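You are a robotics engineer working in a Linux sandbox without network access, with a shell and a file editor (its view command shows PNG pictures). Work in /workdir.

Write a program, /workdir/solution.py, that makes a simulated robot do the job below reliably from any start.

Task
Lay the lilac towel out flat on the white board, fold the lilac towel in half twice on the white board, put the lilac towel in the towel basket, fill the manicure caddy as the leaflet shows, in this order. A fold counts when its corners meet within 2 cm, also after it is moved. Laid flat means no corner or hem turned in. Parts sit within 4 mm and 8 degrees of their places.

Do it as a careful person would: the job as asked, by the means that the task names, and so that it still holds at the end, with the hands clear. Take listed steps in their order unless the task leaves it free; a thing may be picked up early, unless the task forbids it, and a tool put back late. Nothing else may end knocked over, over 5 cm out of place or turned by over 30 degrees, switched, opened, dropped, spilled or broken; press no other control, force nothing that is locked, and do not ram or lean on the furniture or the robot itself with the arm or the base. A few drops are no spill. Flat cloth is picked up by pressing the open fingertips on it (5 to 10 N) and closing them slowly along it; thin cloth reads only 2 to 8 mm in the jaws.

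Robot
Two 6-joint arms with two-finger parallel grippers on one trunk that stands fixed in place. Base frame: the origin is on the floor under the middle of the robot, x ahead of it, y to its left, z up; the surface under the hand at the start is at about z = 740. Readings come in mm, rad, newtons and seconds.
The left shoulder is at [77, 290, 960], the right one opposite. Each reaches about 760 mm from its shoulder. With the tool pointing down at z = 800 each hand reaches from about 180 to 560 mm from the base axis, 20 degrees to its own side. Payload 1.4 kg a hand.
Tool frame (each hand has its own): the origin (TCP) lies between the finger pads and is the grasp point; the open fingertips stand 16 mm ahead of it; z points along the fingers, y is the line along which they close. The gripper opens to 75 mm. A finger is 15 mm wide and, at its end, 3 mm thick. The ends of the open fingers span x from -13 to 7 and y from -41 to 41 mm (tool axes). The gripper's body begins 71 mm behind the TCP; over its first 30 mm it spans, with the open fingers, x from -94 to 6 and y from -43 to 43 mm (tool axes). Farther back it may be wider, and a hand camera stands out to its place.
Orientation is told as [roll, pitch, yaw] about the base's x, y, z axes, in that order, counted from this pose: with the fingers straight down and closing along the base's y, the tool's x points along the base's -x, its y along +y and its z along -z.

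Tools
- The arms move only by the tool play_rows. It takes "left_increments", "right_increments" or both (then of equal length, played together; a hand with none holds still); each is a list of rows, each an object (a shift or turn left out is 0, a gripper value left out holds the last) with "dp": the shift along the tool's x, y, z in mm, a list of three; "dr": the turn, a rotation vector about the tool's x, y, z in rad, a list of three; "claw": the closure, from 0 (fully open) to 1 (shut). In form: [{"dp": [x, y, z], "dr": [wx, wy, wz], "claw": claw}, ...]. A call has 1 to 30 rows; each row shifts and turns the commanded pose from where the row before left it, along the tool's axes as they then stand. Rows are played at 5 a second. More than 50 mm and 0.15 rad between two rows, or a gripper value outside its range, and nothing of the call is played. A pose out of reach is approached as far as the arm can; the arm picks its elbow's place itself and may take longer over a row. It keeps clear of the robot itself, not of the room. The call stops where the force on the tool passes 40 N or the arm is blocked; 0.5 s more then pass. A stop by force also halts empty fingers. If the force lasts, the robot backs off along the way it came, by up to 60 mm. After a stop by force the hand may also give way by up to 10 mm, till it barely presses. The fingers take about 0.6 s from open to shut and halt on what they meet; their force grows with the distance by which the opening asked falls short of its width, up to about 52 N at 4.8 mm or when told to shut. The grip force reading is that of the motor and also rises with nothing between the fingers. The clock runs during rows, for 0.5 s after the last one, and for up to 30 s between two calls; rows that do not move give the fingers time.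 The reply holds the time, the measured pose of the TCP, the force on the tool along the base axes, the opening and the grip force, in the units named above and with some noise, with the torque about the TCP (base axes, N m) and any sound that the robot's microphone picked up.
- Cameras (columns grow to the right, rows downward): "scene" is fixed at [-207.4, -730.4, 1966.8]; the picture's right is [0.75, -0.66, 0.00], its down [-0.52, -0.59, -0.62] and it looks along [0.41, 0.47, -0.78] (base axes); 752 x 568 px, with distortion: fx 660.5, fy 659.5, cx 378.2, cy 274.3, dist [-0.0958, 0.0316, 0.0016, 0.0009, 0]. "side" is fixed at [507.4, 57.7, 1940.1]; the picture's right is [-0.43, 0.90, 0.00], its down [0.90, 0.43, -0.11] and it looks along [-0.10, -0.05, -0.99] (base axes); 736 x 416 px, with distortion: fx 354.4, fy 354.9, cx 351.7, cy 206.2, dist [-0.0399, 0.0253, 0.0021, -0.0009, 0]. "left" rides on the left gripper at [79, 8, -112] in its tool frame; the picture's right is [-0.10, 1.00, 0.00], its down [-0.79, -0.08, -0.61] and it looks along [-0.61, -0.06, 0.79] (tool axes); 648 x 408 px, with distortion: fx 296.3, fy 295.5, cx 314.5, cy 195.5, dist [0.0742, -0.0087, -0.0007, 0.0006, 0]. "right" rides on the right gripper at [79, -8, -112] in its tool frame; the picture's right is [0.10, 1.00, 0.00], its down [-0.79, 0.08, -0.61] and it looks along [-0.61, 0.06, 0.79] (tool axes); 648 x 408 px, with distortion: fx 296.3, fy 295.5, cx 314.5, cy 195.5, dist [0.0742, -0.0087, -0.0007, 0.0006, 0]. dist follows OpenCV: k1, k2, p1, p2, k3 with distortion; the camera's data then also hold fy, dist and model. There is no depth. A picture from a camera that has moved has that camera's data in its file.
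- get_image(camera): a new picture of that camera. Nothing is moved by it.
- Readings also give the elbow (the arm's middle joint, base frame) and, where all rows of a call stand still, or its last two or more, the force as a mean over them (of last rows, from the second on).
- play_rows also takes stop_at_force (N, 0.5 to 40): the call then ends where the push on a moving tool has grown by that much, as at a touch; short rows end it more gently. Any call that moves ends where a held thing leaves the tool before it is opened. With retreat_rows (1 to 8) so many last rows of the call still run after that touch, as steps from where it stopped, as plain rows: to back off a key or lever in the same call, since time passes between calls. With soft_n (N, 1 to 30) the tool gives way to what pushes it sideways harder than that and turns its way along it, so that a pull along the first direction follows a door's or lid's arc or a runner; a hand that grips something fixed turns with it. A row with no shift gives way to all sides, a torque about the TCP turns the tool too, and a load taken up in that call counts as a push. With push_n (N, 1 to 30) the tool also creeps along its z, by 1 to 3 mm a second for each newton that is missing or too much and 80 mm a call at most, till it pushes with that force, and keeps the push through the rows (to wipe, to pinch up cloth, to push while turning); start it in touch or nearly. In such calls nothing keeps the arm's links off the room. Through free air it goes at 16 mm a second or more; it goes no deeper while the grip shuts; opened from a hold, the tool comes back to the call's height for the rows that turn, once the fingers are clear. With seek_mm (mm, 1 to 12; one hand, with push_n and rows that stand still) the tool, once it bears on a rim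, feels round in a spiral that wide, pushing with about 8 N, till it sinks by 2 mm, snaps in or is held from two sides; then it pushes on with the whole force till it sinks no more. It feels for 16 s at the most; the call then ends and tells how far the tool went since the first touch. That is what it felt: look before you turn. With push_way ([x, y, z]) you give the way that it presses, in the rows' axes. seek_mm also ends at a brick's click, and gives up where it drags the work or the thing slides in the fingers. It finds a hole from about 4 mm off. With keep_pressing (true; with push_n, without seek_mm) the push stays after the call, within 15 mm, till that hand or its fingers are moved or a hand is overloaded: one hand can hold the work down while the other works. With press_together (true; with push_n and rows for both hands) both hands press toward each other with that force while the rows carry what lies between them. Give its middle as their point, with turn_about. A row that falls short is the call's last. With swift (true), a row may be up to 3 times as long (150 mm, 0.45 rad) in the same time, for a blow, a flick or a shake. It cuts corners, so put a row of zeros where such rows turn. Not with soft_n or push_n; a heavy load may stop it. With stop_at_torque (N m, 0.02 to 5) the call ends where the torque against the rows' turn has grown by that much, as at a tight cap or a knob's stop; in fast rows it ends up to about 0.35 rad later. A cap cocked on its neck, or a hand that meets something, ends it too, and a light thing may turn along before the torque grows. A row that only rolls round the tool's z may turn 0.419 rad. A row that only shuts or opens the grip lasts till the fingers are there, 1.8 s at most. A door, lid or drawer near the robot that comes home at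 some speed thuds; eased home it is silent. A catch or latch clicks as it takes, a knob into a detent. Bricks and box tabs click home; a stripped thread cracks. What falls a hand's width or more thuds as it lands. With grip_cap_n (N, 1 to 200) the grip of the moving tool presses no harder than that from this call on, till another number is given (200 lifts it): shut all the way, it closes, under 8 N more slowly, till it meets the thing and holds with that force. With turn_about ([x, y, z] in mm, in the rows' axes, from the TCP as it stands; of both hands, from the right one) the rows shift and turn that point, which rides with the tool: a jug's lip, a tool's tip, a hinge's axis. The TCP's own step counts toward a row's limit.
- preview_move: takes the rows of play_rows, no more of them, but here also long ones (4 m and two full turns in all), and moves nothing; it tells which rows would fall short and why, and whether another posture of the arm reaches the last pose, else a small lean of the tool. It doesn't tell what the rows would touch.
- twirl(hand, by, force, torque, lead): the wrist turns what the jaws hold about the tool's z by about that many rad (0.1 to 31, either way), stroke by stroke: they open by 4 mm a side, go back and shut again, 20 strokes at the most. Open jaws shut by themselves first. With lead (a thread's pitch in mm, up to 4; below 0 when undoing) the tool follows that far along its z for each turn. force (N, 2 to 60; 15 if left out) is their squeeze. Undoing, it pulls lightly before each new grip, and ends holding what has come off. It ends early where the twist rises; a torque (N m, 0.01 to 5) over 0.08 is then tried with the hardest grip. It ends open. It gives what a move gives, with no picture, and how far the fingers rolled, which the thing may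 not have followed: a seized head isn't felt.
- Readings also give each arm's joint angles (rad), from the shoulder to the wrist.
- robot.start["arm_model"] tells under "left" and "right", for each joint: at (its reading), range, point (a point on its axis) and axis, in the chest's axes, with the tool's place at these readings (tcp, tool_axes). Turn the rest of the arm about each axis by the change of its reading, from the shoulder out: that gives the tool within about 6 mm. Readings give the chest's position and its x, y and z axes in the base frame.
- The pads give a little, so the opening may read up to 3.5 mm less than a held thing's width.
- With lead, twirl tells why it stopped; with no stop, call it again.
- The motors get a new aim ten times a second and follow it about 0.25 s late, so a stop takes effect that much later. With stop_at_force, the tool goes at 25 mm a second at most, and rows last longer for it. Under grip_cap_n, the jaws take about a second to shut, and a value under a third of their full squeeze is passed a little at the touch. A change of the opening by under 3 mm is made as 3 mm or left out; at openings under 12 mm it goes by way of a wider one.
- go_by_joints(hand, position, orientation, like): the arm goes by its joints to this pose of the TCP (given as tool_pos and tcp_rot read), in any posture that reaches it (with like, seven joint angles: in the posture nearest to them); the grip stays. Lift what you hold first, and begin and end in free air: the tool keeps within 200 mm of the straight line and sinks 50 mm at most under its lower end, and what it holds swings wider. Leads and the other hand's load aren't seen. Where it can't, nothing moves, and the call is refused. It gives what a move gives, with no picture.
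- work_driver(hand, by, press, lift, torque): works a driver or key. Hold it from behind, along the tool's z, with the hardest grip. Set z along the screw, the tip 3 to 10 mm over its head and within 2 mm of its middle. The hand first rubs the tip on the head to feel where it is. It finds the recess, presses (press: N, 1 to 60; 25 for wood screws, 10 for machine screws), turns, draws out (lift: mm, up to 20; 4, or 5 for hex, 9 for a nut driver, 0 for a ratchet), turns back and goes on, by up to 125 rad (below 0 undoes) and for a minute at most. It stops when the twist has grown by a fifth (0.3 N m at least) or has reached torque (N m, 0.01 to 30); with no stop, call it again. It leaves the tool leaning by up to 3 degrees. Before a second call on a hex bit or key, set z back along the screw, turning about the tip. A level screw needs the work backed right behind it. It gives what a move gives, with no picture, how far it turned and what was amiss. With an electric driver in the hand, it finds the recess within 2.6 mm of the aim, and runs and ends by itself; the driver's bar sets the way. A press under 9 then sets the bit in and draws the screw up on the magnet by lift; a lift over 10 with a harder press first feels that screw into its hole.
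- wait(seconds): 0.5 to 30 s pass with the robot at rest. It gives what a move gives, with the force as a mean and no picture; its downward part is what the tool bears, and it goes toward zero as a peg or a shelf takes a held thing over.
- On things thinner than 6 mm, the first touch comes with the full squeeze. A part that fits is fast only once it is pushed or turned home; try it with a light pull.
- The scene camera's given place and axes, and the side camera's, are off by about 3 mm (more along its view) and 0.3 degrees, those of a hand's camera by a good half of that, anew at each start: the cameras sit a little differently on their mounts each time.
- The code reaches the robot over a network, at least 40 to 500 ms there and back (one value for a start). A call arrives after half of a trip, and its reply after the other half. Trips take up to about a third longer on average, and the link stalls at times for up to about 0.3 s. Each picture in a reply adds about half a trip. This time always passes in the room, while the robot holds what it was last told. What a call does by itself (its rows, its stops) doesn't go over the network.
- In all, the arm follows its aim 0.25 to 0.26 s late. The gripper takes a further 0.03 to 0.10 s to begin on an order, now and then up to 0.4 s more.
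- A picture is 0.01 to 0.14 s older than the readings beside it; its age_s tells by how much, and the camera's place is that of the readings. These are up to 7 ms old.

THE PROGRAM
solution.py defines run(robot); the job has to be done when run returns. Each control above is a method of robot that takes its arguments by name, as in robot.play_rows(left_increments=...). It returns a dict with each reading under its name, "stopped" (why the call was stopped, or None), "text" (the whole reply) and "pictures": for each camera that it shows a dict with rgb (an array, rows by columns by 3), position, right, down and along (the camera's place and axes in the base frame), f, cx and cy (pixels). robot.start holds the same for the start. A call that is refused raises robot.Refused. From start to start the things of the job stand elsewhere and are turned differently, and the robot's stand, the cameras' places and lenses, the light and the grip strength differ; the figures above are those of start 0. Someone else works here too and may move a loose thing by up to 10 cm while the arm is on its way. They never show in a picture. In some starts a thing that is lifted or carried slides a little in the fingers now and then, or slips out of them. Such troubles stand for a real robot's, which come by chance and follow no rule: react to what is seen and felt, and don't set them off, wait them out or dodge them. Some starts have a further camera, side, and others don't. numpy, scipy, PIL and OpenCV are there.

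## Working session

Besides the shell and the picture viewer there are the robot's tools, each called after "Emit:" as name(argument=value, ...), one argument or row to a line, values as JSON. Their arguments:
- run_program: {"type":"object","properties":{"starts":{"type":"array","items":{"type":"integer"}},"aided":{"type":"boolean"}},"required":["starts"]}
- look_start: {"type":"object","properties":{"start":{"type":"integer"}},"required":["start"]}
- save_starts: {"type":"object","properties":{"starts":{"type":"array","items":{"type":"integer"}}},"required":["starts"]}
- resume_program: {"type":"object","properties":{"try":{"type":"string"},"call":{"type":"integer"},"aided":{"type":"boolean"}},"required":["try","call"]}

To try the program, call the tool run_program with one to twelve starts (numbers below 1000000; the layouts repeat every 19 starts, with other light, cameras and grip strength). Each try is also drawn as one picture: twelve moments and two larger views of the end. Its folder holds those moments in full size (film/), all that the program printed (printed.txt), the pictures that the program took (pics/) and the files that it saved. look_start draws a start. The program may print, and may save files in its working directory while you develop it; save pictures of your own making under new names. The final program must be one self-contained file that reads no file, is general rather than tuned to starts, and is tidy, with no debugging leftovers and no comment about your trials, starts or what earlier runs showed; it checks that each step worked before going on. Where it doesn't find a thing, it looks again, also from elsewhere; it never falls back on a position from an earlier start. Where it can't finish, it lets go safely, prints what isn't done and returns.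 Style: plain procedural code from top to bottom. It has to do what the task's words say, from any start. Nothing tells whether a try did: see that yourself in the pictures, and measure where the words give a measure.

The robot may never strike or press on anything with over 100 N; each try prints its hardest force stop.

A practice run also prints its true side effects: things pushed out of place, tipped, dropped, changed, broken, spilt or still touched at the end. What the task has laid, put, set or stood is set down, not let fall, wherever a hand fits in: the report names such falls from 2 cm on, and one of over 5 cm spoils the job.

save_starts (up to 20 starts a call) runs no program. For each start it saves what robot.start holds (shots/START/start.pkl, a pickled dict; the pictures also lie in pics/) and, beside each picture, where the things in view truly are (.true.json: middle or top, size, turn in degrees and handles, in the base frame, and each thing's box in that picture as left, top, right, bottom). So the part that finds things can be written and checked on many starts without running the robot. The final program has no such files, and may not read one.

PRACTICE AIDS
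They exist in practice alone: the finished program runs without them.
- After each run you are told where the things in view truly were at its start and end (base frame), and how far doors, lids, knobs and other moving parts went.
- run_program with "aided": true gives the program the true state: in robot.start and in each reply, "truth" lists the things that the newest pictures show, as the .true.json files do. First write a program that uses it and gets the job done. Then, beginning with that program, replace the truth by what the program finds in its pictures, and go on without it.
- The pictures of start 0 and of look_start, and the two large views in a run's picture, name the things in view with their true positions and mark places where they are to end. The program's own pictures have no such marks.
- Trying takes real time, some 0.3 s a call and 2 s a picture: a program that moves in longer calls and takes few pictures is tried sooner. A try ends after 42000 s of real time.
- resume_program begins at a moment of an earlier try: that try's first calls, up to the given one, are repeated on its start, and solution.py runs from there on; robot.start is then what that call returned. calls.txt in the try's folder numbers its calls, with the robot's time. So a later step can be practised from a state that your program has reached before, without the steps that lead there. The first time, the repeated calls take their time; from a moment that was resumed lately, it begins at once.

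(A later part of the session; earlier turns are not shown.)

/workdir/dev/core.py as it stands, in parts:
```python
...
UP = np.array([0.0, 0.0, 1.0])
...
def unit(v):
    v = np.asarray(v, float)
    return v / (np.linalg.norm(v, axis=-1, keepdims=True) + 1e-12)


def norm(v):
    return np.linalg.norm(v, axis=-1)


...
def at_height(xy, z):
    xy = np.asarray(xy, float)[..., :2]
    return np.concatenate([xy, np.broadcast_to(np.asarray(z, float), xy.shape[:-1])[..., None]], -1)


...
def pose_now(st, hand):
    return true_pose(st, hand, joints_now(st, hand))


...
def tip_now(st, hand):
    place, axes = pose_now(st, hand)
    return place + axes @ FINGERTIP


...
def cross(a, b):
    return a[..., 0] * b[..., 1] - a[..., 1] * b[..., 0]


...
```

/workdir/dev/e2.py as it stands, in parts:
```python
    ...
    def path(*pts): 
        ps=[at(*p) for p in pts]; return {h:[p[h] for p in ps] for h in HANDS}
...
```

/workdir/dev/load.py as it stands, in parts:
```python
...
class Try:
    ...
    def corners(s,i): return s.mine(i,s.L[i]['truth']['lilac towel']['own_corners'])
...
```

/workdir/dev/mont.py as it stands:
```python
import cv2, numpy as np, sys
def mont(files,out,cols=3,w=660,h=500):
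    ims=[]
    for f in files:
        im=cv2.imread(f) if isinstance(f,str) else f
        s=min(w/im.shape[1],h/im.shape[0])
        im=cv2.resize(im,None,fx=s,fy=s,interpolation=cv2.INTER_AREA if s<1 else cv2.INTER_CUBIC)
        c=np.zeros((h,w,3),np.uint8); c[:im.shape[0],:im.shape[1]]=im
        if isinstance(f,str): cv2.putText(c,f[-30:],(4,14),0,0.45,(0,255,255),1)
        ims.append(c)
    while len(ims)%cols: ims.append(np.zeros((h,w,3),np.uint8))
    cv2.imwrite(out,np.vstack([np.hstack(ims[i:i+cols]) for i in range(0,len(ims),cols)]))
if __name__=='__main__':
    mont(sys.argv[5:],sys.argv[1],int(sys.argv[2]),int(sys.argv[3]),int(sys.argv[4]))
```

```bash
cd /workdir; cat src/60_pinch.py; cat src/90_run.py
```

```text
# ---------------------------------------------------------------- holding the towel

HEM_INSET, HEM_DEPTH, CORNER_DEPTH = 20.0, 39.0, 45.0


def square_to(way, toward):
    """The unit vector at right angles to way that points more to the side of toward."""
    across = unit([-way[1], way[0]])
    return across if across @ toward >= 0 else -across


def plan_pinch(st, hand, edge, inward, depth, corner=None, thick=2.6, margin=7.0, facing=(0, 0), rock=1.0):
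    """How to pinch the towel at its edge, or None: the outer finger beyond the edge, the inner one depth within it.

    The hand leans so that both fingers bear; while they shut, the lean grows up to rock times, to keep the outer one down.
    """
    width = depth + margin
    side, pitch = [grid.ravel() for grid in np.meshgrid([-1, 1], np.arange(-4, 18) * 0.05)]
    yaw = bearing(inward) + side * np.pi / 2
    cost, pose = least_costly(st, hand, at_height(edge + inward * (depth - margin) / 2, BOARD_Z), tool_axes(yaw, pitch),
                              np.abs(pitch - 0.15) + 0.3 * (heading(yaw) @ facing < 0), in_the_way(st, hand), width, 0.07)
    if pose is None:
        return None
    return SimpleNamespace(edge=edge, inward=inward, depth=depth, margin=margin, width=width, thick=thick, corner=corner, cost=cost,
                           rock=rock, axes=rot_of(np.cross(at_height(inward, 0), UP) * thick / width) @ pose[1])


def pinch_pose(grip, up, shut=0.0):
    """The pose at the pinch's beginning (shut 0) or end (1); the inner finger stays while the outer one sweeps in."""
    along, rock = (grip.depth - grip.margin) / 2 + shut * (grip.width / 2 - 3), 1 / max(1 - shut, 1 / grip.rock)
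    axes = rot_of(np.cross(at_height(grip.inward, 0), UP) * (rock - 1) * grip.thick / grip.width) @ grip.axes
    return tip_pose(at_height(grip.edge + along * grip.inward, BOARD_Z + grip.thick * (1 - rock * (1 - shut) / 2) + up), axes)


def aim_pinch(st, hand, grip):
    """Correct a pinch by a picture from above it; False if the towel is not there any more."""
    towel = towel_map(st, look_at_board(st, hand), BOARD_Z + max(grip.thick, 3.0))
    if grip.corner is not None and read_map(towel, ndimage.binary_erosion(towel.seen, iterations=12), grip.corner) > 0.9:
        corner = corner_near(towel, grip.corner, 25)
        if corner is None:
            return False
        grip.edge, grip.corner = grip.edge + corner - grip.corner, corner
    along = np.arange(-22.0, 50.0)
    strip = grip.edge + along[:, None, None] * grip.inward + np.arange(-7, 8, 2)[:, None] * square_to(grip.inward, grip.inward)
    if read_map(towel, towel.seen, strip[:50]).min() < 0.9:
        return True
    cloth = read_map(towel, towel.mask, strip).max(1) > 0.5
    if not cloth.any():
        return False
    if not cloth[0]:
        grip.edge = grip.edge + along[cloth.argmax()] * grip.inward
    return True


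def holds(st, hand):
    return 0.8 < st.reply[hand + "_grip_width"] < 26


def side_by_side(st, spots, things):
    """Poses for these (fingertips, axes) by hand; two hands lean outward as far as keeps them clear of each other."""
    if len(spots) == 1:
        return {hand: leaning(st, hand, *spot, things) for hand, spot in spots.items()}
    hinge = unit(np.cross(UP, spots["left"][0] - spots["right"][0]))
    for lean in np.arange(0, 0.7, 0.15):
        poses = {hand: leaning(st, hand, tip, rot_of(SIDE[hand] * lean * hinge) @ axes, things) for hand, (tip, axes) in spots.items()}
        if arms_apart(st, poses) > 15:
            break
    return poses


def carry(st, ways, speed):
    """Take the hands through their lists of (fingertips, axes); False if the towel has left one of them."""
    poses = [side_by_side(st, dict(zip(ways, spots)), round_the_board(st)) for spots in zip(*ways.values())]
    arrived = go(st, {hand: [pose[hand] for pose in poses] for hand in ways}, speed)
    st.grips = {hand: grip for hand, grip in st.grips.items() if holds(st, hand)}
    return arrived and all(hand in st.grips for hand in ways)


def pinch(st, grips, force=7.0, high=14.0):
    """Pinch the towel and raise it a little; False unless each of these hands has got it."""
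    things = in_the_way(st, next(iter(grips)))
    park(st, [hand for hand in HANDS if hand not in grips and hand not in st.grips])
    above = side_by_side(st, {hand: (at_height(grip.edge + grip.inward * grip.depth / 2, BOARD_Z + high + 60), grip.axes)
                              for hand, grip in grips.items()}, things)
    if not swing_to(st, above, things, {hand: grip.width for hand, grip in grips.items()}):
        return False
    for hand, grip in grips.items():
        if not aim_pinch(st, hand, grip) and norm(grip.edge - st.missed) > 15:
            st.missed = grip.edge
            return False
    if not go(st, {hand: [pinch_pose(grip, high)] for hand, grip in grips.items()}, 18):
        return False
    settle(st, {hand: pinch_pose(grip, high) for hand, grip in grips.items()}, 2.5, 1)
    pushes = {hand: [pressing(hand, joints_to_read(st, hand, *pinch_pose(grip, 1, shut)), at_height(1.5 * shut ** 0.3 * grip.inward, -force))
                     for shut in np.linspace(0, 1, 9)] for hand, grip in grips.items()}
    if not (go(st, {hand: [pinch_pose(grip, 3)] for hand, grip in grips.items()}, 8)
            and shift_aims(st, {hand: push[0] for hand, push in pushes.items()})):
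        return False
    play(st, {hand: push[1:] for hand, push in pushes.items()}, {hand: np.linspace(grip.width, 0, 9)[1:] for hand, grip in grips.items()})
    for hand, grip in grips.items():
        grip.tip = tip_now(st, hand)
    st.grips.update(grips)
    return carry(st, {hand: [(grip.tip + 30 * UP, grip.axes)] for hand, grip in grips.items()}, 12)


def unpinch(st, hand, inward, axes, force=8.0):
    """Undo a pinch where the hand is: the inner finger holds the towel down while the outer one strokes its end flat."""
    grip = SimpleNamespace(**{**vars(st.grips.pop(hand)), "inward": inward, "axes": axes, "rock": 1.0})
    grip.edge = tip_now(st, hand)[:2] - (grip.depth - 3) * inward
    pushes = [pressing(hand, joints_to_read(st, hand, *pinch_pose(grip, 1, shut)), -force * UP) for shut in np.linspace(1, 0, 9)]
    shift_aims(st, {hand: pushes[0]})
    play(st, {hand: pushes[1:]}, {hand: np.linspace(st.reply[hand + "_grip_width"], grip.width, 9)[1:]})
    go(st, {hand: [tip_pose(tip_now(st, hand) + at_height(-out * inward, up), axes) for out, up in ((0, 15), (12, 28), (18, 75))]}, 14)


def let_go(st, hands, width=40.0, way=(0, 0), steps=((0, 30), (0, 80))):
    """Open the fingers and leave in steps of (along this way, up)."""
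    set_jaws(st, {hand: width for hand in hands}, 3)
    st.grips = {hand: grip for hand, grip in st.grips.items() if hand not in hands}
    go(st, {hand: [leaning(st, hand, tip_now(st, hand) + at_height(along * np.asarray(way), up), pose_now(st, hand)[1], round_the_board(st), width)
                   for along, up in steps] for hand in hands}, 14)


def brush_out(st, way):
    """Let go of a hem and brush over it, so that it unrolls."""
    let_go(st, HANDS, 40.0, way, ((18, 3), (38, 7), (42, 70)))


def lay_back(st):
    """Lay the towel back to where it was pinched and let go of it."""
    if st.grips:
        carry(st, {hand: [((tip_now(st, hand) + grip.tip) / 2 + 30 * UP, grip.axes), (grip.tip + 10 * UP, grip.axes)]
                   for hand, grip in st.grips.items()}, 16)
    low = [hand for hand in HANDS if hand in st.grips or tip_now(st, hand)[2] < 800]
    if low:
        let_go(st, low)


# ---------------------------------------------------------------- the job

def start_state(robot):
    start = robot.start
    st = SimpleNamespace(robot=robot, reply=start, camera={}, aim={}, seen_at={}, adrift={hand: False for hand in HANDS})
    st.bottles, st.in_hand, st.white = leaflet_order(), None, USUAL_WHITE
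    st.grips, st.hints, st.missed, st.random = {}, [], np.zeros(2), np.random.default_rng(0)
    st.rounds, st.stale, st.widest, st.basket = 0, 0, 0.0, None
    st.belief = np.zeros(52)
    st.doubt = np.diag(np.r_[ARM_SIGMA, ARM_SIGMA, [100.0, 100.0, 1.0] * 2] ** 2)
    for hand in HANDS:
        place, axes = read_pose(start, hand)
        view = raw_view(hand, start["pictures"][hand] if hand in start.get("pictures", {})
                        else robot.get_image(camera=hand)["pictures"][hand])
        view.place, view.axes = axes.T @ (view.place - place), axes.T @ view.axes
        st.camera[hand] = view
        st.aim[hand] = st.seen_at[hand] = joints_for(hand, place, axes)
    return st


def let_go_safely(st):
    """Put down whatever the hands hold and take them out of the way."""
    try:
        set_down(st)
        if st.in_hand is not None:
            bottle, plan = st.in_hand
            plan.put = plan.take
            stand_bottle(st, bottle, plan, bottle.foot)
        park(st, HANDS)
    except (GiveUp, st.robot.Refused) as trouble:
        print("The hands could not be cleared:", trouble)


def run(robot):
    st = start_state(robot)
    undone = ["flatten, fold and put away the towel", "fill the manicure caddy"]
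    try:
        locate_board(st, [make_view(st, name, picture) for name, picture in robot.start["pictures"].items()])
        for step in (tend_towel, fill_caddy):
            step(st)
            park(st, HANDS)
            undone.pop(0)
        print("The towel lies folded in its basket and the caddy is filled.")
    except (GiveUp, robot.Refused) as trouble:
        print(f"Stopped: {trouble}. Not done: {'; '.join(undone)}.")
        let_go_safely(st)
```

```bash
cd /workdir; cat dev/t80.py; python3 dev/t80.py; cat dev/judge.py; cat /tmp/j29.py | head -30
```

```text
from load import *
import glob
rows=[]
for d in sorted(glob.glob('/workdir/runs/02[2-9]_start*'))+sorted(glob.glob('/workdir/runs/03*_start*')):
    if not os.path.exists(d+'/log.pkl'): continue
    try: T=Try(d)
    except Exception as e: print(d,'ERR',e); continue
    L=T.L; st=T.st
    for e in [i for i,l in enumerate(L) if l['tag']=='put_away' and L[i-1]['tag']=='pinch']:
        try:
            end=[i for i in range(e,len(L)) if L[i]['tag']!='put_away'][0]-1
        except IndexError: continue
        if end-e<5: continue
        c=T.corners(e-4); o=np.argsort(c[:,2])
        def rel(i):
            st.belief=L[i]['belief'].copy(); st.seen_at=dict(L[i]['seen_at']); st.reply=L[i]['r']; tip=tip_now(st,'right'); R=pose_now(st,'right')[1]
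            inw=unit(at_height(R[:,1],0)); F=np.array([inw,np.cross(inw,UP),UP]); return (T.corners(i)[o]-tip)@F.T, st.reply['right_grip_width']
        a,w=rel(e-3); b,w2=rel(e-1); f,_=rel(end); g,_=rel(end-2)
        sp=lambda c: norm(c[:,None,:2]-c[None,:,:2]).max()
        print(d[-12:],'w%2.0f'%w,'pre %2.0f'%sp(c),'held %2.0f down %2.0f post %2.0f'%(sp(b),sp(g),sp(f)),'| x',*['%3.0f'%v for v in a[:,0]],'y',*['%2.0f'%v for v in a[:,1]],'| held x',*['%3.0f'%v for v in b[:,0]],'z',*['%2.0f'%v for v in b[:,2]],'w%2.0f'%w2,'| end z',*['%2.0f'%v for v in T.corners(end)[o][:,2]-745])
025_start145 w50 pre 17 held 18 down 19 post 18 | x -14  -8   0 -13 y 32 36 41 43 | held x -17 -14  -6 -11 z -3 -1 19 16 w 8 | end z  3  8 20 17
025_start147 w50 pre 17 held  9 down 19 post 15 | x  -9 -12 -16   1 y 44 45 43 42 | held x -15 -14 -11  -6 z  2 14 27 29 w 8 | end z  3  9 19 22
025_start148 w50 pre 21 held 20 down 13 post 19 | x  -9  -5 -12   2 y 44 48 43 28 | held x -15 -13 -13  -6 z -6  4 26 23 w 8 | end z  3  9 17 24
025_start149 w51 pre 18 held  9 down 15 post 16 | x  -7  -7 -13   3 y 42 43 42 40 | held x -15 -11 -10  -6 z -8  6 20 25 w 8 | end z  3  9 17 22
025_start150 w50 pre 12 held 17 down 25 post 15 | x  -2  -4 -11   1 y 44 46 48 41 | held x -22 -16 -11  -6 z -3  8 23 26 w 7 | end z  3  8 16 21
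025_start151 w51 pre 14 held 13 down 25 post 13 | x  -6  -7 -12   1 y 45 44 43 42 | held x -16  -9 -10  -4 z -6  3 18 17 w 7 | end z  3  8 15 21
025_start151 w50 pre 16 held 12 down 18 post 16 | x -13 -10 -19  -3 y 43 48 46 41 | held x -15 -13 -21  -9 z  1  6  5 28 w 8 | end z  3  9  6 24
025_start152 w51 pre 14 held 22 down 26 post 17 | x -10  -6   2 -11 y 48 51 45 39 | held x -27 -21  -6 -10 z -6 -1 28 30 w 8 | end z  3  8 20 17
025_start153 w51 pre 13 held  6 down 12 post 13 | x -13 -10 -12   0 y 37 42 41 40 | held x -15 -13 -11 -11 z  1  7 15 28 w 8 | end z  3  8 13 25
025_start154 w50 pre 12 held 14 down 14 post 15 | x -14 -15 -15  -3 y 41 40 42 41 | held x -19 -18 -13  -6 z -2  6 22 21 w 8 | end z  3  9 18 23
025_start154 w51 pre 18 held 17 down 14 post 14 | x -16 -11 -20  -3 y 36 45 40 40 | held x -18  -9 -14  -3 z  6  6  9 21 w 8 | end z  3  7  8 22
025_start155 w50 pre 16 held 14 down 25 post 17 | x -11 -10 -16   0 y 42 44 45 43 | held x -17 -14 -11  -4 z -5  3 20 21 w 8 | end z  3  8 17 20
025_start156 w50 pre 13 held 18 down 16 post 35 | x  -7 -11 -17  -4 y 51 51 43 44 | held x -23 -13 -12  -5 z -10  5 18 21 w 7 | end z  3  3  6 13
028_start171 w53 pre 20 held 20 down 17 post 18 | x -12  -8 -14   4 y 48 53 39 45 | held x -21 -17  -9  -2 z  0  2  7 22 w 8 | end z  3  8  8 20
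028_start172 w60 pre 14 held 13 down 19 post 18 | x -19 -11 -18  -6 y 51 53 41 46 | held x -16  -5 -11 -11 z -3  2  9 42 w10 | end z  3  3  9 30
028_start174 w53 pre 17 held 10 down 17 post 13 | x -12 -10 -13   2 y 45 44 39 47 | held x -13 -10 -10  -5 z  1  8 19 27 w 8 | end z  3  9 15 25
028_start175 w52 pre 27 held 27 down 27 post 27 | x -10  -8 -15   2 y 47 46 23 43 | held x -12 -10  -7  -5 z  5 12 19 18 w 8 | end z  3  9 17 19
028_start177 w61 pre 18 held 14 down 13 post 24 | x -14 -12 -19  -2 y 48 49 38 44 | held x -10 -13 -10  -4 z -6  3 13 36 w13 | end z  3 22 28 42
028_start180 w61 pre 18 held 29 down 38 post 29 | x -12 -11 -22  -6 y 55 53 41 44 | held x -34  -7  -9 -11 z -4  9 12 37 w 8 | end z  3 22 22 41
028_start181 w61 pre 20 held 14 down 32 post 21 | x -11 -11   1 -17 y 51 50 46 39 | held x -20 -14  -6  -7 z -12  3 35 14 w10 | end z  3  8 21 12
028_start183 w52 pre 19 held 17 down 18 post 17 | x -14 -12 -17   1 y 45 48 41 45 | held x -19 -14 -13  -5 z  5  7 14 19 w 8 | end z  3  8 13 20
028_start183 w61 pre 19 held 16 down 27 post 31 | x -18  -9 -18   1 y 45 51 39 40 | held x -24  -9 -12  -8 z  3 23 17 32 w 8 | end z  5 24 28 31
028_start184 w60 pre 16 held 16 down 20 post 14 | x -17 -17 -19  -4 y 47 50 42 44 | held x -24 -16 -10  -9 z  1  6 13 37 w 8 | end z  3  8 12 25
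028_start184 w53 pre 12 held 13 down 29 post 15 | x -13 -14 -16  -3 y 44 45 44 42 | held x -17  -8 -13  -6 z  1  5 23 23 w 7 | end z  3  9 13 20
028_start185 w61 pre 16 held 15 down 19 post 20 | x -15 -15  -6 -18 y 55 52 44 39 | held x -15 -15  -9 -13 z -7  8 43 16 w12 | end z  3  9 24 15
028_start187 w53 pre 11 held 16 down 20 post 26 | x -19 -13 -15  -8 y 47 48 44 44 | held x -26 -23 -11 -10 z  1  8 25 37 w 8 | end z  3  8 26 33
030_start175 w51 pre 18 held 15 down 88 post 97 | x  -6 -10   4 -10 y 36 35 32 23 | held x -13  -6  -4 -10 z  1  8 22 27 w 8 | end z 12  3 17 18
030_start177 w51 pre 15 held 10 down 58 post 67 | x  -5 -12 -11   3 y 37 33 30 33 | held x -15  -5  -9  -5 z -12  4 24 23 w 8 | end z  3  3 10 18
030_start180 w51 pre 17 held 13 down 73 post 87 | x  -4 -11   1 -12 y 38 36 22 26 | held x -16  -6  -6 -11 z -8  5 19 23 w 8 | end z  3  3 15 15
030_start181 w50 pre 19 held 13 down 17 post 23 | x  -3 -12   7  -9 y 32 27 31 31 | held x  -2  -3  -2  -8 z -5  8 17 24 w 8 | end z  3  8 24 21
030_start183 w51 pre 14 held 11 down 14 post 17 | x  -7 -11  -9   3 y 31 30 30 27 | held x -15  -9  -8  -7 z -7 10 17 21 w 7 | end z 12 17 26 33
030_start184 w50 pre 15 held 12 down 77 post 95 | x  -3 -12  -0 -14 y 35 36 26 31 | held x -16  -7  -7 -14 z -10  7 22 31 w 7 | end z  3  3 15 16
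030_start185 w50 pre 17 held  9 down 15 post 13 | x  -5 -11 -14   3 y 36 35 26 27 | held x -13  -5  -7  -7 z -10  0 14 18 w 7 | end z  3  9 17 22
030_start190 w50 pre 14 held  9 down 10 post  7 | x  -5 -11 -11   4 y 35 33 29 27 | held x -13  -6  -9  -6 z -3  8 19 22 w 8 | end z  3  9 16 24
030_start191 w50 pre 17 held  9 down 16 post 11 | x  -4  -9 -14   4 y 34 35 29 32 | held x -14  -8  -9  -6 z -3  7 21 20 w 7 | end z  3  9 15 28
030_start193 w50 pre 19 held  9 down 13 post 17 | x  -8 -10 -14   4 y 26 30 27 29 | held x  -6  -7 -12  -5 z  1  7 28 19 w 7 | end z  4  9 21 21
030_start197 w51 pre 17 held 23 down 29 post 47 | x  -4 -12  -4   6 y 37 33 30 27 | held x -28  -8  -9  -6 z -30 14 21 21 w 7 | end z  3  9 18 25
import numpy as np,sys
sys.path.insert(0,'/workdir/dev')
from core import leaflet_order
B={b.name:np.array(b.socket) for b in leaflet_order()}
names=['base coat','red lacquer','plum lacquer','top coat','remover','cuticle oil','hand cream']
def judge(k,corners,caddy,bottles):
    c=np.array(corners,float); o=np.argsort(c[:,2]); c=c[o]
    d=np.linalg.norm(c[:,None,:2]-c[None,:,:2],axis=-1)
    offs=[]
    for add in (0,90,180,270):
        a=np.radians(caddy[2]+add); R=np.array([[np.cos(a),-np.sin(a)],[np.sin(a),np.cos(a)]])
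        offs.append([np.linalg.norm(np.array(p)-caddy[:2]-R@B[n]) for n,p in zip(names,bottles)])
    off=min(offs,key=sum)
    print(k,'spread %.1f'%d.max(),'pair',np.unravel_index(d.argmax(),d.shape)[0]+1,np.unravel_index(d.argmax(),d.shape)[1]+1,'from mid %.1f'%np.linalg.norm(c[:,:2]-c[:,:2].mean(0),axis=1).max(),'rel',(c[1:,:2]-c[0,:2]).astype(int).tolist(),'z',(c[:,2]-745).astype(int).tolist(),'bottles max %.1f'%max(off))
import sys; sys.path.insert(0,'/workdir/dev')
from judge import *
judge(188,[[409,-222,766],[411,-226,748],[408,-222,753],[424,-228,768]],[486,518,77],[[496,445],[506,489],[516,534],[527,579],[447,464],[460,523],[475,581]])
judge(189,[[382,-422,766],[377,-409,748],[380,-415,752],[379,-411,762]],[573,396,-86],[[543,464],[546,418],[549,371],[552,325],[597,456],[600,398],[604,337]])
judge(190,[[383,-511,767],[380,-500,748],[377,-503,753],[366,-507,765]],[561,297,-85],[[528,364],[532,317],[537,272],[541,226],[582,359],[586,300],[593,239]])
judge(191,[[305,-453,769],[299,-445,748],[301,-451,753],[288,-440,768]],[524,379,-173],[[591,412],[544,407],[499,402],[453,397],[588,360],[527,352],[468,344]])
judge(192,[[333,-422,770],[328,-421,748],[325,-417,753],[321,-418,758]],[540,425,-99],[[526,498],[519,452],[510,406],[503,362],[577,480],[566,420],[557,361]])
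judge(193,[[422,-503,775],[414,-495,748],[418,-502,753],[414,-491,755]],[616,319,-84],[[583,385],[588,340],[592,295],[597,249],[637,380],[643,321],[650,261]])
judge(194,[[397,-236,748],[395,-239,777],[397,-239,772],[396,-248,753]],[432,483,88],[[455,413],[456,459],[458,505],[460,551],[404,424],[406,485],[407,544]])
judge(195,[[372,-469,768],[374,-461,748],[372,-464,753],[364,-461,758]],[560,372,-77],[[518,434],[528,390],[539,345],[549,300],[573,436],[585,379],[599,321]])
judge(196,[[407,-344,748],[396,-326,764],[412,-330,767],[402,-339,755]],[493,412,-89],[[465,480],[465,434],[468,390],[468,343],[519,473],[519,413],[519,353]])
judge(197,[[363,-413,768],[363,-413,748],[364,-417,753],[357,-408,761]],[558,473,-65],[[505,524],[525,483],[545,441],[564,400],[558,537],[582,485],[609,430]])
judge(198,[[388,-370,770],[385,-364,748],[382,-364,754],[378,-368,759]],[578,498,-105],[[572,572],[559,526],[546,482],[534,438],[620,550],[603,491],[588,432]])
judge(199,[[380,-280,768],[385,-282,748],[385,-278,753],[397,-280,765]],[480,442,-83],[[445,508],[452,461],[458,415],[463,369],[500,504],[505,447],[514,387]])
```

```bash
cd /workdir; ls runs/029_start188 runs/030_start175; cat dev/t68.py dev/t69.py dev/t62.py dev/t63.py dev/t71.py; cat dev/e17.py; cat dev/load.py
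```

```text
runs/029_start188:
calls.txt
film
film.png
pics
printed.txt
solution.py

runs/030_start175:
calls.txt
film
film.png
log.pkl
pics
printed.txt
res.txt
solution.py
start.pkl
from load import *
# fold 1 data
rows=[]
for d in sorted(glob.glob('/workdir/runs/0[123]*_start*')):
    if not os.path.exists(d+'/log.pkl') or int(os.path.basename(d)[:3])<int(sys.argv[1]): continue
    L=pickle.load(open(d+'/log.pkl','rb'))
    ends=[i for i,l in enumerate(L) if l['tag']=='fold_forward' and L[i-1]['tag']=='fold_over']
    if not ends: continue
    T=Try(d); st=T.st
    def tip(i,h):
        st.belief=L[i]['belief'].copy(); st.seen_at=dict(L[i]['seen_at']); st.reply=[e['r'] for e in L[:i+1] if 't' in e['r']][-1]; return tip_now(st,h),pose_now(st,h)[1]
    for e in ends:
        a=e-1
        while L[a]['tag']=='fold_over': a-=1
        p=a
        while L[p]['tag']=='pinch': p-=1
        for h in HANDS:
            t0,R0=tip(a-1,h); b=pose_of(st,'board'); c0=T.corners(p); l0=local_to(b,c0); l0-=l0.mean(0)
            k=lambda sx,sy: (l0@[sx,sy]).argmax(); s=SIDE[h]; n,f,of=k(-1,s),k(1,s),k(1,-s)
            t1,R1=tip(e-1,h); c1=T.corners(e-1); c2=T.corners(e+1)
            def frame(c,a,b): y=unit(c[a,:2]-c[b,:2]); return np.array([square_to(y,(1,0)),y])
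            F0,F=frame(c0,n,k(-1,-s)),frame(c2,f,of)
            r=dict(d=os.path.basename(d),n=e,h=h,tip0=F0@(t0-c0[n])[:2],w=st.reply[h+'_grip_width'],tip1=F@(t1-c1[f])[:2],z1=t1[2]-745,held=F@(c1[n]-t1)[:2],fin=F@(c2[n]-c2[f])[:2],z=c2[[f,n],2]-745,
                   lean=np.arccos(-R1[2,2]),R1=R1,pull=(c1[f]-c0[f])[0],moved=F@(c2[f]-c1[f])[:2],long=norm((c0[n]-c0[k(-1,-s)])[:2]),far=norm((c2[f]-c2[of])[:2]),z0=c0[[f,n],2]-745,span=norm(tip(e-1,'left')[0]-tip(e-1,'right')[0])-norm(tip(a-1,'left')[0]-tip(a-1,'right')[0]))
            rows.append(r)
            if h=='left' and len(sys.argv)>2: print(r['d'][1:].replace('_start',':'),*['%s%s'%(k,np.round(r[k]).astype(int).tolist()) for k in ('tip0','tip1','held','fin','z','moved','far','span')],'w%.1f'%r['w'])
pickle.dump(rows,open('/tmp/f1.pkl','wb'))
import pickle,numpy as np
exec(open('/workdir/dev/t63.py').read().split('t0x,t0y')[0].split('\n',3)[3])
A=pickle.load(open('/tmp/f1.pkl','rb'))
for h in ('left','right'):
    R=[r for r in A if r['h']==h and np.abs(r['fin']).max()<30]; print(h,len(R),len(A)//2)
    t0x,t0y,t1x,t1y,hx,hy,mx,my=[g(lambda r:r[k][i]) for k in('tip0','tip1','held','moved') for i in (0,1)]
    lean,w,far,span=[g(lambda r:r[k]) for k in ('lean','w','far','span')]
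    print('means',*['%.1f'%x.mean() for x in (t0x,t0y,t1x,t1y,hx,hy,mx,my)])
    reg('x',g(lambda r:r['fin'][0]),t1x=t1x,t0x=t0x,w=w,lean=lean,mx=mx); reg('x',g(lambda r:r['fin'][0]),t1x=t1x,hx=hx,w=w,mx=mx)
    reg('y',g(lambda r:r['fin'][1]),t1y=t1y,t0y=t0y,w=w,far=far,my=my); reg('y',g(lambda r:r['fin'][1]),t1y=t1y,hy=hy,my=my)
from load import *
# fold 2 data
rows=[]
for d in sorted(glob.glob('/workdir/runs/0[12]*_start*')):
    if not os.path.exists(d+'/log.pkl') or int(os.path.basename(d)[:3])<int(sys.argv[1]): continue
    L=pickle.load(open(d+'/log.pkl','rb'))
    ends=[i for i,l in enumerate(L) if l['tag']=='fold_across' and L[i-1]['tag']=='fold_over']
    if not ends: continue
    T=Try(d); st=T.st
    def tip(i,h='left'):
        st.belief=L[i]['belief'].copy(); st.seen_at=dict(L[i]['seen_at']); st.reply=[e['r'] for e in L[:i+1] if 't' in e['r']][-1]; return tip_now(st,h),pose_now(st,h)[1]
    for e in ends:
        a=e-1
        while L[a]['tag']=='fold_over': a-=1
        # a = last call of pinch (lift), a-1 = closing
        p=a
        while L[p]['tag']=='pinch': p-=1
        t0,R0=tip(a-1); b=pose_of(st,'board'); c0=T.corners(p); l0=local_to(b,c0)
        right=[k for k in np.argsort(c0[:,2]) if l0[k,1]<l0[:,1].mean()]; left=[k for k in np.argsort(c0[:,2]) if l0[k,1]>=l0[:,1].mean()]
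        if len(right)!=2: continue
        o=right+left[::-1]
        t1,R1=tip(e-1); c1=T.corners(e-1); c2=T.corners(e+1)
        hem=unit(c0[right[0],:2]-c0[left[0],:2]); F=np.array([[-hem[1],hem[0]],-hem]); F[0]*=np.sign(F[0,0])
        f=lambda v: (v[...,:2]@F.T)
        r=dict(d=os.path.basename(d),n=e,tip0=f(t0-c0[o[3]]),in0=f(c0[o[2]]-c0[o[3]]),w=st.reply['left_grip_width'],tip1=f(t1-c1[o[0]]),z1=t1[2]-745,
               held=f(c1[o[3]]-t1),held3=f(c1[o[2]]-t1),bot=f(c2[o[0]]-c1[o[0]]),fin=f(c2[o]-c2[o[0]]),spin=wrap(bearing(R1[:,1])-bearing(R0[:,1])),lean=np.arccos(-R1[2,2]),lean0=np.arccos(-R0[2,2]),R0=R0,R1=R1,F=F,pull=f(c1[o[0]]-c0[o[0]]))
        rows.append(r)
        print(r['d'][1:].replace('_start',':'),'t0',r['tip0'].round().astype(int),'in',r['in0'].round().astype(int),'w%.0f'%r['w'],'t1',r['tip1'].round().astype(int),'z%d'%r['z1'],'held',r['held'].round().astype(int),'fin',r['fin'][1:].round().astype(int).tolist(),'s%.2f l%.2f>%.2f'%(r['spin'],r['lean0'],r['lean']),'p',int(r['pull'][1]))
pickle.dump(rows,open('/tmp/f2.pkl','wb'))
import pickle,numpy as np
np.set_printoptions(precision=2,suppress=True,linewidth=200)
R=[r for r in pickle.load(open('/tmp/f2.pkl','rb')) if r['fin'][3,1]<25 and abs(r['fin'][1,0])<15]
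g=lambda f: np.array([f(r) for r in R],float)
def reg(name,y,**X):
    A=np.c_[np.ones(len(y)),np.array([x-x.mean() for x in X.values()]).T]; c=np.linalg.lstsq(A,y,rcond=None)[0]; res=y-A@c
    s=np.sqrt((res**2).sum()/(len(y)-A.shape[1])); se=s*np.sqrt(np.diag(np.linalg.inv(A.T@A)))
    print(name,'mean %.1f sd %.1f -> %.1f'%(y.mean(),y.std(),s),{k:'%.2f+-%.2f (sd %.1f)'%(v,e,x.std()) for (k,x),v,e in zip(X.items(),c[1:],se[1:])})
t0x,t0y,t1x,t1y=[g(lambda r:r[k][i]) for k in('tip0','tip1') for i in (0,1)]
inx,iny=g(lambda r:r['in0'][0]),g(lambda r:r['in0'][1]); lean=g(lambda r:r['lean']); w=g(lambda r:r['w']); pull=g(lambda r:r['pull'][1])
sx,sy=g(lambda r:r['fin'][1,0]),g(lambda r:r['fin'][1,1])
for n,k in (('top',3),('3rd',2)):
    reg(n+' x',g(lambda r:r['fin'][k,0]),t1x=t1x,t0x=t0x,inx=inx,lean=lean)
    reg(n+' y',g(lambda r:r['fin'][k,1]),t1y=t1y,t0y=t0y,iny=iny,lean=lean,w=w)
reg('t1x-t0x',t1x-t0x,sx=sx,inx=inx,lean=lean,pull=pull)
reg('t1y',t1y,sy=sy,lean=lean,pull=pull)
reg('t0x',t0x,inx=inx); reg('t0y',t0y,iny=iny)
reg('top-3rd y',g(lambda r:r['fin'][3,1]-r['fin'][2,1]),iny=iny,w=w)
reg('top-3rd x',g(lambda r:r['fin'][3,0]-r['fin'][2,0]),inx=inx)
hx,hy=g(lambda r:r['held'][0]),g(lambda r:r['held'][1])
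reg('top x',g(lambda r:r['fin'][3,0]),t1x=t1x,hx=hx,lean=lean,inx=inx)
reg('top x',g(lambda r:r['fin'][3,0]),t1x=t1x)
reg('mean x',g(lambda r:r['fin'][2:,0].mean()),t1x=t1x,t0x=t0x,lean=lean)
reg('mean x',g(lambda r:r['fin'][2:,0].mean()),t1x=t1x,lean=lean)
reg('top y',g(lambda r:r['fin'][3,1]),t1y=t1y,hy=hy,z=g(lambda r:r['z1']))
from load import *
run=sys.argv[1]
for k in sys.argv[2:]:
    T=Try(f'/workdir/runs/{run}_start{k}'); L=T.L; st=T.st
    e=[i for i,l in enumerate(L) if l['tag']=='put_away' and L[i-1]['tag']=='pinch'][0]
    c=T.corners(e-9); o=np.argsort(c[:,2]); print('==',k); R0=None
    for i in range(e-3,e+7):
        if L[i]['call']!='play_rows': continue
        st.belief=L[i]['belief'].copy(); st.seen_at=dict(L[i]['seen_at']); st.reply=L[i]['r']; tip=tip_now(st,'right'); R=pose_now(st,'right')[1]
        inw=unit(at_height(R[:,1],0)); F=np.array([inw,np.cross(inw,UP),UP]); q=joints_now(st,'right')
        print(i+1,L[i]['tag'][:5],tip.round().astype(int).tolist(),'lean %.2f side %.2f w%.0f'%(R[:,2]@inw,R[:,2]@F[1],st.reply['right_grip_width']),'room %.2f'%joint_room(q),'F',np.round(st.reply['right_force']).astype(int).tolist(),*[np.round(F@(p-tip)).astype(int).tolist() for p in T.corners(i)[o]])
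CAP = 330
trace_cloth(CAP)
def frame(st):
    c = own_corners(st); c = c[ORDER] if len(ORDER) == 4 else c
    box = mine(st, towel_truth(st)['corners'])[:, :2]; m = box.mean(0)
    ways = unit(box - np.roll(box, 1, 0)); lens = norm(box - np.roll(box, 1, 0)); a = ways[lens.argmax()]
    a = a * np.sign(a @ (m - c[:, :2].mean(0))); return c, a, square_to(a, c[:, :2].mean(0) - m)
def stack(st):
    c, a, b = frame(st)
    return 'STACK %d' % norm(c[:, None, :2] - c[None, :, :2]).max(), ints((c[1:, :2] - c[0, :2]) @ np.array([b, a]).T), ints(c[:, 2] - BOARD_Z)
ORDER = []
def snaps(st, tag):
    c, a, b = frame(st); keep = st.robot.tag; park(st, ['left'])
    for name, way in (('end', -a),):
        st.robot.tag = 'snap %s %s' % (tag, name)
        try: look_over(st, 'right', at_height(c[:, :2].mean(0) + (rectangle((90, 90)) + 15) @ np.array([a, -b]), BOARD_Z + 10), [], 230., unit(at_height(0.75 * way, 1.0)))
        except OutOfReach: say('snap out of reach')
    st.robot.tag = keep
_fa = fold_across
def fold_across(st, corners):
    c = own_corners(st); l = local_to(pose_of(st, 'board'), c)
    right, left = [k for k in np.argsort(c[:, 2]) if l[k, 1] < 0], [k for k in np.argsort(c[:, 2]) if l[k, 1] >= 0]
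    ORDER[:] = right + left[::-1]
    r = _fa(st, corners); say(*stack(st)); snaps(st, 'board'); return r
_pa = put_away
def put_away(st, corners):
    r = _pa(st, corners); say(*stack(st), 'box', ints(local_to(st.basket, mine(st, towel_truth(st)['corners'])))); return r
_ib = in_basket
def in_basket(st):
    r = _ib(st); snaps(st, 'basket'); return True
def body(st):
    locate_board(st, [make_view(st, n, p) for n, p in st.robot.start['pictures'].items()])
    try: tend_towel(st)
    except (Late, GiveUp) as e: say('cloth stopped', repr(e))
def run(robot): experiment(robot, body)
# rebuild views from a try's log
import sys,pickle,glob,json,os; sys.path.insert(0,'/workdir/dev')
from core import *
from mont import mont
np.set_printoptions(precision=1,suppress=True,linewidth=200)
class Try:
    def __init__(s,d):
        s.d=d; s.L=pickle.load(open(d+'/log.pkl','rb')); k=int(d.rstrip('/').split('_start')[-1]); s.k=k
        pics={c:s.picture('%s/pics/000_%s.png'%(d,c)) for c in ('left','right','scene','side') if os.path.exists('%s/pics/000_%s.png'%(d,c))}
        if os.path.exists(d+'/start.pkl'): start=pickle.load(open(d+'/start.pkl','rb'))
        else: start=pickle.load(open(f'/workdir/shots/{k}/start.pkl','rb'))
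        s.start=start; s.st=start_state(SimpleNamespace(start=start))
        files=sorted(glob.glob(d+'/pics/*.png'),key=lambda f:int(os.path.basename(f).split('_')[0])); files=[f for f in files if not os.path.basename(f).startswith('000')]
        s.shots=[i for i,l in enumerate(s.L) if l['call']=='get_image']
        s.file=dict(zip(s.shots,files))
    def picture(s,f):
        p=json.load(open(f[:-4]+'.json')); p['rgb']=cv2.imread(f)[:,:,::-1].copy(); return p
    def view(s,i):
        """view of log entry i, with the calibration as it was after that picture"""
        l=s.L[i]; st=s.st; nxt=s.L[min(i+1,len(s.L)-1)]
        st.reply=[e['r'] for e in s.L[:i] if 't' in e['r']][-1] if any('t' in e['r'] for e in s.L[:i]) else s.start
        st.belief=nxt['belief'].copy(); st.seen_at=dict(nxt['seen_at']); st.doubt=l['doubt'].astype(float); st.aim=dict(l['aim'])
        c=l['kw']['camera']; p=dict(l['r']['pictures'][c]); p['rgb']=cv2.imread(s.file[i])[:,:,::-1].copy()
        v=make_view(st,c,p)
        if i==len(s.L)-1 and c in HANDS: v=register(st,v,'board',board_edges,(28,12,5,3),40) or v
        return v
    def mine(s,i,p):
        b=s.L[i]['truth']['white board']; p=np.asarray(p,float)
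        return placed(pose_of(s.st,'board'),at_height(local_to(np.array([*b['centre'][:2],np.radians(b['yaw']+90)]),p),p[...,2]))
    def corners(s,i): return s.mine(i,s.L[i]['truth']['lilac towel']['own_corners'])
def ortho(v,B,z=748,step=1.0,half=(240,280)):
    g=level_grid(B[:2]-half,B[:2]+half,step,z); px=project(v,g)
    im=sample(v.rgb,px)[...,::-1]*(0.5+0.5*in_sight(v,px))[...,None]
    return np.ascontiguousarray(im[::-1,::-1]).astype(np.uint8), (lambda p: np.stack([g[-1,-1,1]-np.asarray(p)[...,1],g[-1,-1,0]-np.asarray(p)[...,0]],-1)/step)
```

```bash
cd /workdir/dev; cat > t90.py <<'E'
from load import *
import glob
# per put-away: stack after fold 2 (pre) and at the end, in the towel's frame (x inward from open end, y from hem side), relative to the mean
rows=[]
for d in sorted(glob.glob('/workdir/runs/02[2-9]_start*'))+sorted(glob.glob('/workdir/runs/03*_start*')):
    if not os.path.exists(d+'/log.pkl'): continue
    T=Try(d); L=T.L; st=T.st
    for e in [i for i,l in enumerate(L) if l['tag']=='put_away' and L[i-1]['tag']=='pinch']:
        try: end=[i for i in range(e,len(L)) if L[i]['tag']!='put_away'][0]-1
        except IndexError: continue
        if end-e<5: continue
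        p=e-1
        while L[p]['tag']=='pinch': p-=1
        c=T.corners(p); o=np.argsort(c[:,2])
        def fr(i):
            st.belief=L[i]['belief'].copy(); st.seen_at=dict(L[i]['seen_at']); st.reply=L[i]['r']; R=pose_now(st,'right')[1]
            inw=unit(at_height(R[:,1],0)); return np.array([inw,np.cross(inw,UP),UP]),tip_now(st,'right')
        F0,t0=fr(e-3); F1,t1=fr(end-1)
        a=(T.corners(p)[o]-t0)@F0.T; f=(T.corners(end)[o]-t1)@F1.T
        sp=lambda c: norm(c[:,None,:2]-c[None,:,:2]).max()
        rows.append((d[-12:],a,f))
        print(d[-12:],'pre %2.0f'%sp(a),*['(%3.0f %3.0f)'%tuple(v) for v in (a[1:]-a[0])[:,:2]],'| post %2.0f'%sp(f),*['(%3.0f %3.0f)'%tuple(v) for v in (f[1:]-f[0])[:,:2]],'z',*['%2.0f'%v for v in T.corners(end)[o][:,2]-745],'c1-tip',np.round(f[0,:2]))
pickle.dump(rows,open('/tmp/pa.pkl','wb'))
E
python3 t90.py; python3 t68.py 25; python3 - <<'E'
import pickle,numpy as np
A=pickle.load(open('/tmp/f1.pkl','rb'))
for run in ('025','027','028','030'):
    for h in ('left','right'):
        R=np.array([r['fin'] for r in A if r['h']==h and r['d'][:3]==run and np.abs(r['fin']).max()<30])
        if len(R): print(run,h,len(R),R.mean(0).round(1),R.std(0).round(1))
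E
```

```text
025_start145 pre 17 (  6   2) ( 14   8) (  1  10) | post 18 (  0   6) ( -1  18) ( -8  16) z  3  8 20 17 c1-tip [ 7. 25.]
025_start147 pre 17 ( -4   1) ( -7  -1) ( 10  -2) | post 15 ( -4  -0) (-11   3) (  4   4) z  3  9 19 22 c1-tip [-5. 34.]
025_start148 pre 21 (  5   3) ( -3  -1) ( 13 -15) | post 19 ( -1  11) (-15  10) (  0  -2) z  3  9 17 24 c1-tip [ 5. 33.]
025_start149 pre 18 ( -1   2) ( -8  -1) ( 10  -0) | post 16 ( -3   8) (-11  11) ( -1  12) z  3  9 17 22 c1-tip [ 4. 28.]
025_start150 pre 12 ( -1   2) ( -8   4) (  3  -2) | post 15 ( -1   4) (  1  15) (  2   8) z  3  8 16 21 c1-tip [-0. 36.]
025_start151 pre 13 ( -2   0) ( -7  -1) (  6  -1) | post 13 ( -2   3) ( -3  10) (  1  13) z  3  8 15 21 c1-tip [10. 32.]
025_start151 pre 16 (  2   6) ( -6   4) ( 10   1) | post 16 (  6   4) (-10   4) (  5   3) z  3  9  6 24 c1-tip [ 2. 39.]
025_start152 pre 14 (  4   3) ( 12  -2) ( -1  -8) | post 17 (  5   8) (  4  10) ( -9  -1) z  3  8 20 17 c1-tip [-1. 34.]
025_start153 pre 13 (  2   4) ( -0   4) ( 12   4) | post 13 (  5   5) (  7   9) (  8  11) z  3  8 13 25 c1-tip [ 2. 31.]
025_start154 pre 12 (  0  -1) ( -0   1) ( 12  -0) | post 15 (  1  -4) ( -6  -2) (  8   3) z  3  9 18 23 c1-tip [-3. 38.]
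025_start154 pre 18 (  5   9) ( -4   5) ( 14   4) | post 14 (  3  11) ( -6   6) (  7  12) z  3  7  8 22 c1-tip [-2. 31.]
025_start155 pre 16 (  1   3) ( -5   4) ( 11   3) | post 17 (  0   5) ( -9   7) (  8  12) z  3  8 17 20 c1-tip [ 0. 31.]
025_start156 pre 13 ( -4  -0) (-10  -6) (  3  -6) | post 35 (-13   4) (-34   9) (-32   6) z  3  3  6 13 c1-tip [29. 40.]
028_start171 pre 20 (  5   5) ( -2  -8) ( 16  -2) | post 18 (  7   3) ( -8  -7) (  5  -1) z  3  8  8 20 c1-tip [ 3. 47.]
028_start172 pre 14 (  8   2) (  1 -10) ( 12  -3) | post 18 (  4   6) ( -8  -2) (  4  12) z  3  3  9 30 c1-tip [-15.  29.]
028_start174 pre 17 (  1  -1) ( -2  -5) ( 13   4) | post 13 ( -4   5) (  1   6) (  4  13) z  3  9 15 25 c1-tip [ 9. 37.]
028_start175 pre 27 (  3   0) ( -4 -23) ( 13  -3) | post 27 (  1   0) ( -5 -26) (  5  -4) z  3  9 17 19 c1-tip [-4. 47.]
028_start177 pre 17 (  2   1) ( -4 -10) ( 11  -4) | post 24 (-16   5) (-20  -8) (  2   1) z  3 22 28 42 c1-tip [ 5. 38.]
028_start180 pre 18 (  1  -2) (-10 -15) (  5 -12) | post 29 ( 16  20) ( -6   2) (  8   2) z  3 22 22 41 c1-tip [-12.  41.]
028_start181 pre 19 ( -0  -1) ( 11  -5) ( -7 -12) | post 21 ( 10   4) ( 19   8) ( -0  -2) z  3  8 21 12 c1-tip [-16.  37.]
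028_start183 pre 18 (  3   4) ( -3  -2) ( 15   1) | post 17 (  3   3) ( -7  -1) (  8   7) z  3  8 13 20 c1-tip [-1. 47.]
028_start183 pre 19 (  7   6) ( -1  -6) ( 17  -2) | post 31 (  7  18) (  4  13) ( 24  20) z  5 24 28 31 c1-tip [-19.  23.]
028_start184 pre 16 (  0   3) ( -3  -5) ( 13  -1) | post 14 ( -3   5) (-11   9) ( -3  12) z  3  8 12 25 c1-tip [-6. 32.]
028_start184 pre 12 (  0   0) ( -2  -0) ( 10   1) | post 15 (  1   5) ( -6  14) (  5  11) z  3  9 13 20 c1-tip [-3. 35.]
028_start185 pre 17 ( -1  -3) (  8 -11) ( -5 -16) | post 20 (  8   4) ( 20   4) (  4  -4) z  3  9 24 15 c1-tip [-31.  40.]
028_start187 pre 10 (  5  -1) (  3  -4) ( 10  -2) | post 26 ( -3   1) (  1  24) (  4  26) z  3  8 26 33 c1-tip [-17.  15.]
030_start175 pre 18 ( -4  -1) (  9  -3) ( -6 -12) | post 97 (-81  22) (-83  21) (-97  10) z 12  3 17 18 c1-tip [76. 14.]
030_start177 pre 15 ( -8  -4) ( -9  -6) (  6  -3) | post 67 (-56 -32) (-59 -31) (-53 -26) z  3  3 10 18 c1-tip [63. 59.]
030_start180 pre 17 ( -8  -1) (  2 -14) (-10 -10) | post 87 (-67  -8) (-68 -20) (-85 -15) z  3  3 15 15 c1-tip [64. 46.]
030_start181 pre 18 ( -9  -4) ( -7   0) (  9   1) | post 23 (-12   1) (-10   9) (  7  14) z  3  8 21 24 c1-tip [ 4. 15.]
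030_start183 pre 13 ( -5   1) ( -3  -0) (  8  -2) | post 17 (-12  12) ( -6  12) ( -0  13) z 12 17 26 33 c1-tip [ 7. 22.]
030_start184 pre 16 ( -8   1) (  2  -9) (-13  -4) | post 95 (-75 -11) (-78 -18) (-94 -13) z  3  3 15 16 c1-tip [76. 48.]
030_start185 pre 17 ( -6  -1) (-10 -11) (  7  -8) | post 13 ( -4  -2) ( -8 -10) ( -1  -7) z  3  9 17 22 c1-tip [ 7. 29.]
030_start190 pre 14 ( -5  -1) ( -6  -4) (  8  -6) | post  7 ( -1   7) ( -3   4) (  2   6) z  3  9 16 24 c1-tip [ 4. 22.]
030_start191 pre 17 ( -5   2) (-10  -4) (  7  -0) | post 11 ( -4   5) (-11  -2) ( -3   5) z  3  9 15 28 c1-tip [13. 26.]
030_start193 pre 19 ( -1   4) ( -6   1) ( 13   3) | post 17 (  1   3) (-12  -4) (  1   6) z  4  9 21 21 c1-tip [ 3. 22.]
030_start197 pre 17 ( -8  -3) ( -1  -6) (  8  -8) | post 47 (-42 -20) (-39 -21) (-28 -14) z  3  9 18 25 c1-tip [39. 44.]
025 left 16 [  6.8 -14.1] [5.3 3.4]
025 right 16 [ 1.5 -1.1] [2.9 3.4]
028 left 17 [  0.2 -14.3] [3.7 2.7]
028 right 17 [-0.6 -2.5] [4.  3.2]
030 left 12 [  4.  -15.1] [3.3 2.9]
030 right 12 [-2.2  6.6] [2.6 2.8]
```

```bash
cd /workdir/dev; sed -i 's#runs/0\[12\]\*_start#runs/0[123]*_start#' t62.py; python3 t62.py 10 > /tmp/t62.txt; python3 t63.py; python3 - <<'E'
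import pickle,numpy as np
R=[r for r in pickle.load(open('/tmp/f2.pkl','rb'))]
for run in sorted({r['d'][:3] for r in R}):
    S=[r for r in R if r['d'][:3]==run]
    print(run,len(S),' '.join('%d:%d'%(r['in0'][1],r['fin'][3,1]-r['fin'][2,1]) for r in S))
E
for r in 013 015 017 019 020 021 022 023 024 025 027 028 030; do f=$(ls ../runs/${r}_start*/solution.py 2>/dev/null | head -1); [ -n "$f" ] && echo $r $(grep -m1 '^PLY_SETBACK' $f); done
```

```text
top x mean -0.4 sd 5.9 -> 4.1 {'t1x': '0.81+-0.10 (sd 5.0)', 't0x': '-0.18+-0.11 (sd 6.8)', 'inx': '-0.10+-0.10 (sd 6.9)', 'lean': '13.02+-4.44 (sd 0.1)'}
top y mean 9.7 sd 4.6 -> 3.3 {'t1y': '0.72+-0.09 (sd 4.9)', 't0y': '-0.09+-0.03 (sd 12.9)', 'iny': '-0.05+-0.05 (sd 7.0)', 'lean': '4.10+-3.55 (sd 0.1)', 'w': '0.88+-0.36 (sd 1.0)'}
3rd x mean -2.6 sd 7.2 -> 4.3 {'t1x': '1.06+-0.10 (sd 5.0)', 't0x': '-0.57+-0.11 (sd 6.8)', 'inx': '0.71+-0.10 (sd 6.9)', 'lean': '14.51+-4.62 (sd 0.1)'}
3rd y mean -4.0 sd 4.8 -> 4.0 {'t1y': '0.67+-0.11 (sd 4.9)', 't0y': '-0.11+-0.04 (sd 12.9)', 'iny': '0.00+-0.07 (sd 7.0)', 'lean': '-6.96+-4.32 (sd 0.1)', 'w': '0.48+-0.43 (sd 1.0)'}
t1x-t0x mean -2.9 sd 6.8 -> 4.7 {'sx': '0.26+-0.19 (sd 2.8)', 'inx': '-0.49+-0.08 (sd 6.9)', 'lean': '-9.57+-5.39 (sd 0.1)', 'pull': '0.12+-0.02 (sd 26.8)'}
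t1y mean 57.3 sd 4.9 -> 4.3 {'sy': '0.30+-0.12 (sd 3.9)', 'lean': '14.20+-5.00 (sd 0.1)', 'pull': '-0.08+-0.02 (sd 26.8)'}
t0x mean -49.4 sd 6.8 -> 4.7 {'inx': '0.72+-0.07 (sd 6.9)'}
t0y mean -35.6 sd 12.9 -> 13.0 {'iny': '0.15+-0.20 (sd 7.0)'}
top-3rd y mean 13.7 sd 4.4 -> 4.4 {'iny': '-0.06+-0.07 (sd 7.0)', 'w': '0.37+-0.47 (sd 1.0)'}
top-3rd x mean 2.2 sd 5.5 -> 4.1 {'inx': '-0.55+-0.06 (sd 6.9)'}
top x mean -0.4 sd 5.9 -> 3.6 {'t1x': '0.95+-0.09 (sd 5.0)', 'hx': '0.48+-0.09 (sd 5.3)', 'lean': '12.96+-3.87 (sd 0.1)', 'inx': '-0.11+-0.06 (sd 6.9)'}
top x mean -0.4 sd 5.9 -> 4.6 {'t1x': '0.72+-0.10 (sd 5.0)'}
mean x mean -1.5 sd 5.9 -> 4.0 {'t1x': '0.87+-0.09 (sd 5.0)', 't0x': '-0.13+-0.07 (sd 6.8)', 'lean': '12.23+-4.29 (sd 0.1)'}
mean x mean -1.5 sd 5.9 -> 4.1 {'t1x': '0.81+-0.09 (sd 5.0)', 'lean': '12.63+-4.35 (sd 0.1)'}
top y mean 9.7 sd 4.6 -> 3.5 {'t1y': '0.65+-0.08 (sd 4.9)', 'hy': '0.16+-0.08 (sd 5.1)', 'z': '-0.26+-0.19 (sd 2.0)'}
013 1 -12:17
014 7 -14:13 -11:12 -9:14 -8:17 -11:13 -14:12 -20:9
015 8 -11:11 -7:19 -13:17 -12:16 -17:10 -8:17 -11:10 -22:3
016 8 -15:17 -19:9 -16:11 -18:14 -10:16 -13:16 -11:14 -15:13
017 11 -12:19 -12:16 -13:5 -13:15 -16:10 -17:8 -13:12 -19:8 -22:10 -16:7 -15:14
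024 13 -16:17 -13:13 -23:20 -17:13 -15:14 -18:13 -19:10 -13:16 -15:11 -16:7 -17:8 -14:17 -15:12
025 16 -14:13 -10:14 0:17 -8:16 -10:18 -17:11 -22:12 -15:15 -13:12 1:17 -33:11 -23:18 -23:12 0:18 -24:16 7:12
028 14 -16:18 -23:10 -19:14 -25:16 -16:15 -22:14 -11:16 -10:17 -3:18 -21:15 -23:11 -15:12 -24:15 -19:6
030 11 -8:15 -18:14 16:-12 -16:16 -12:11 -14:15 -15:17 -12:14 -19:16 -14:18 -17:9
013
015
017
019
020
021
022
023
024
025
028 PLY_SETBACK = {"left": (2.0, 9.0), "right": (-2.0, -4.0)}
030 PLY_SETBACK = {"left": (0.0, 12.0), "right": (-2.0, -12.0)}
```

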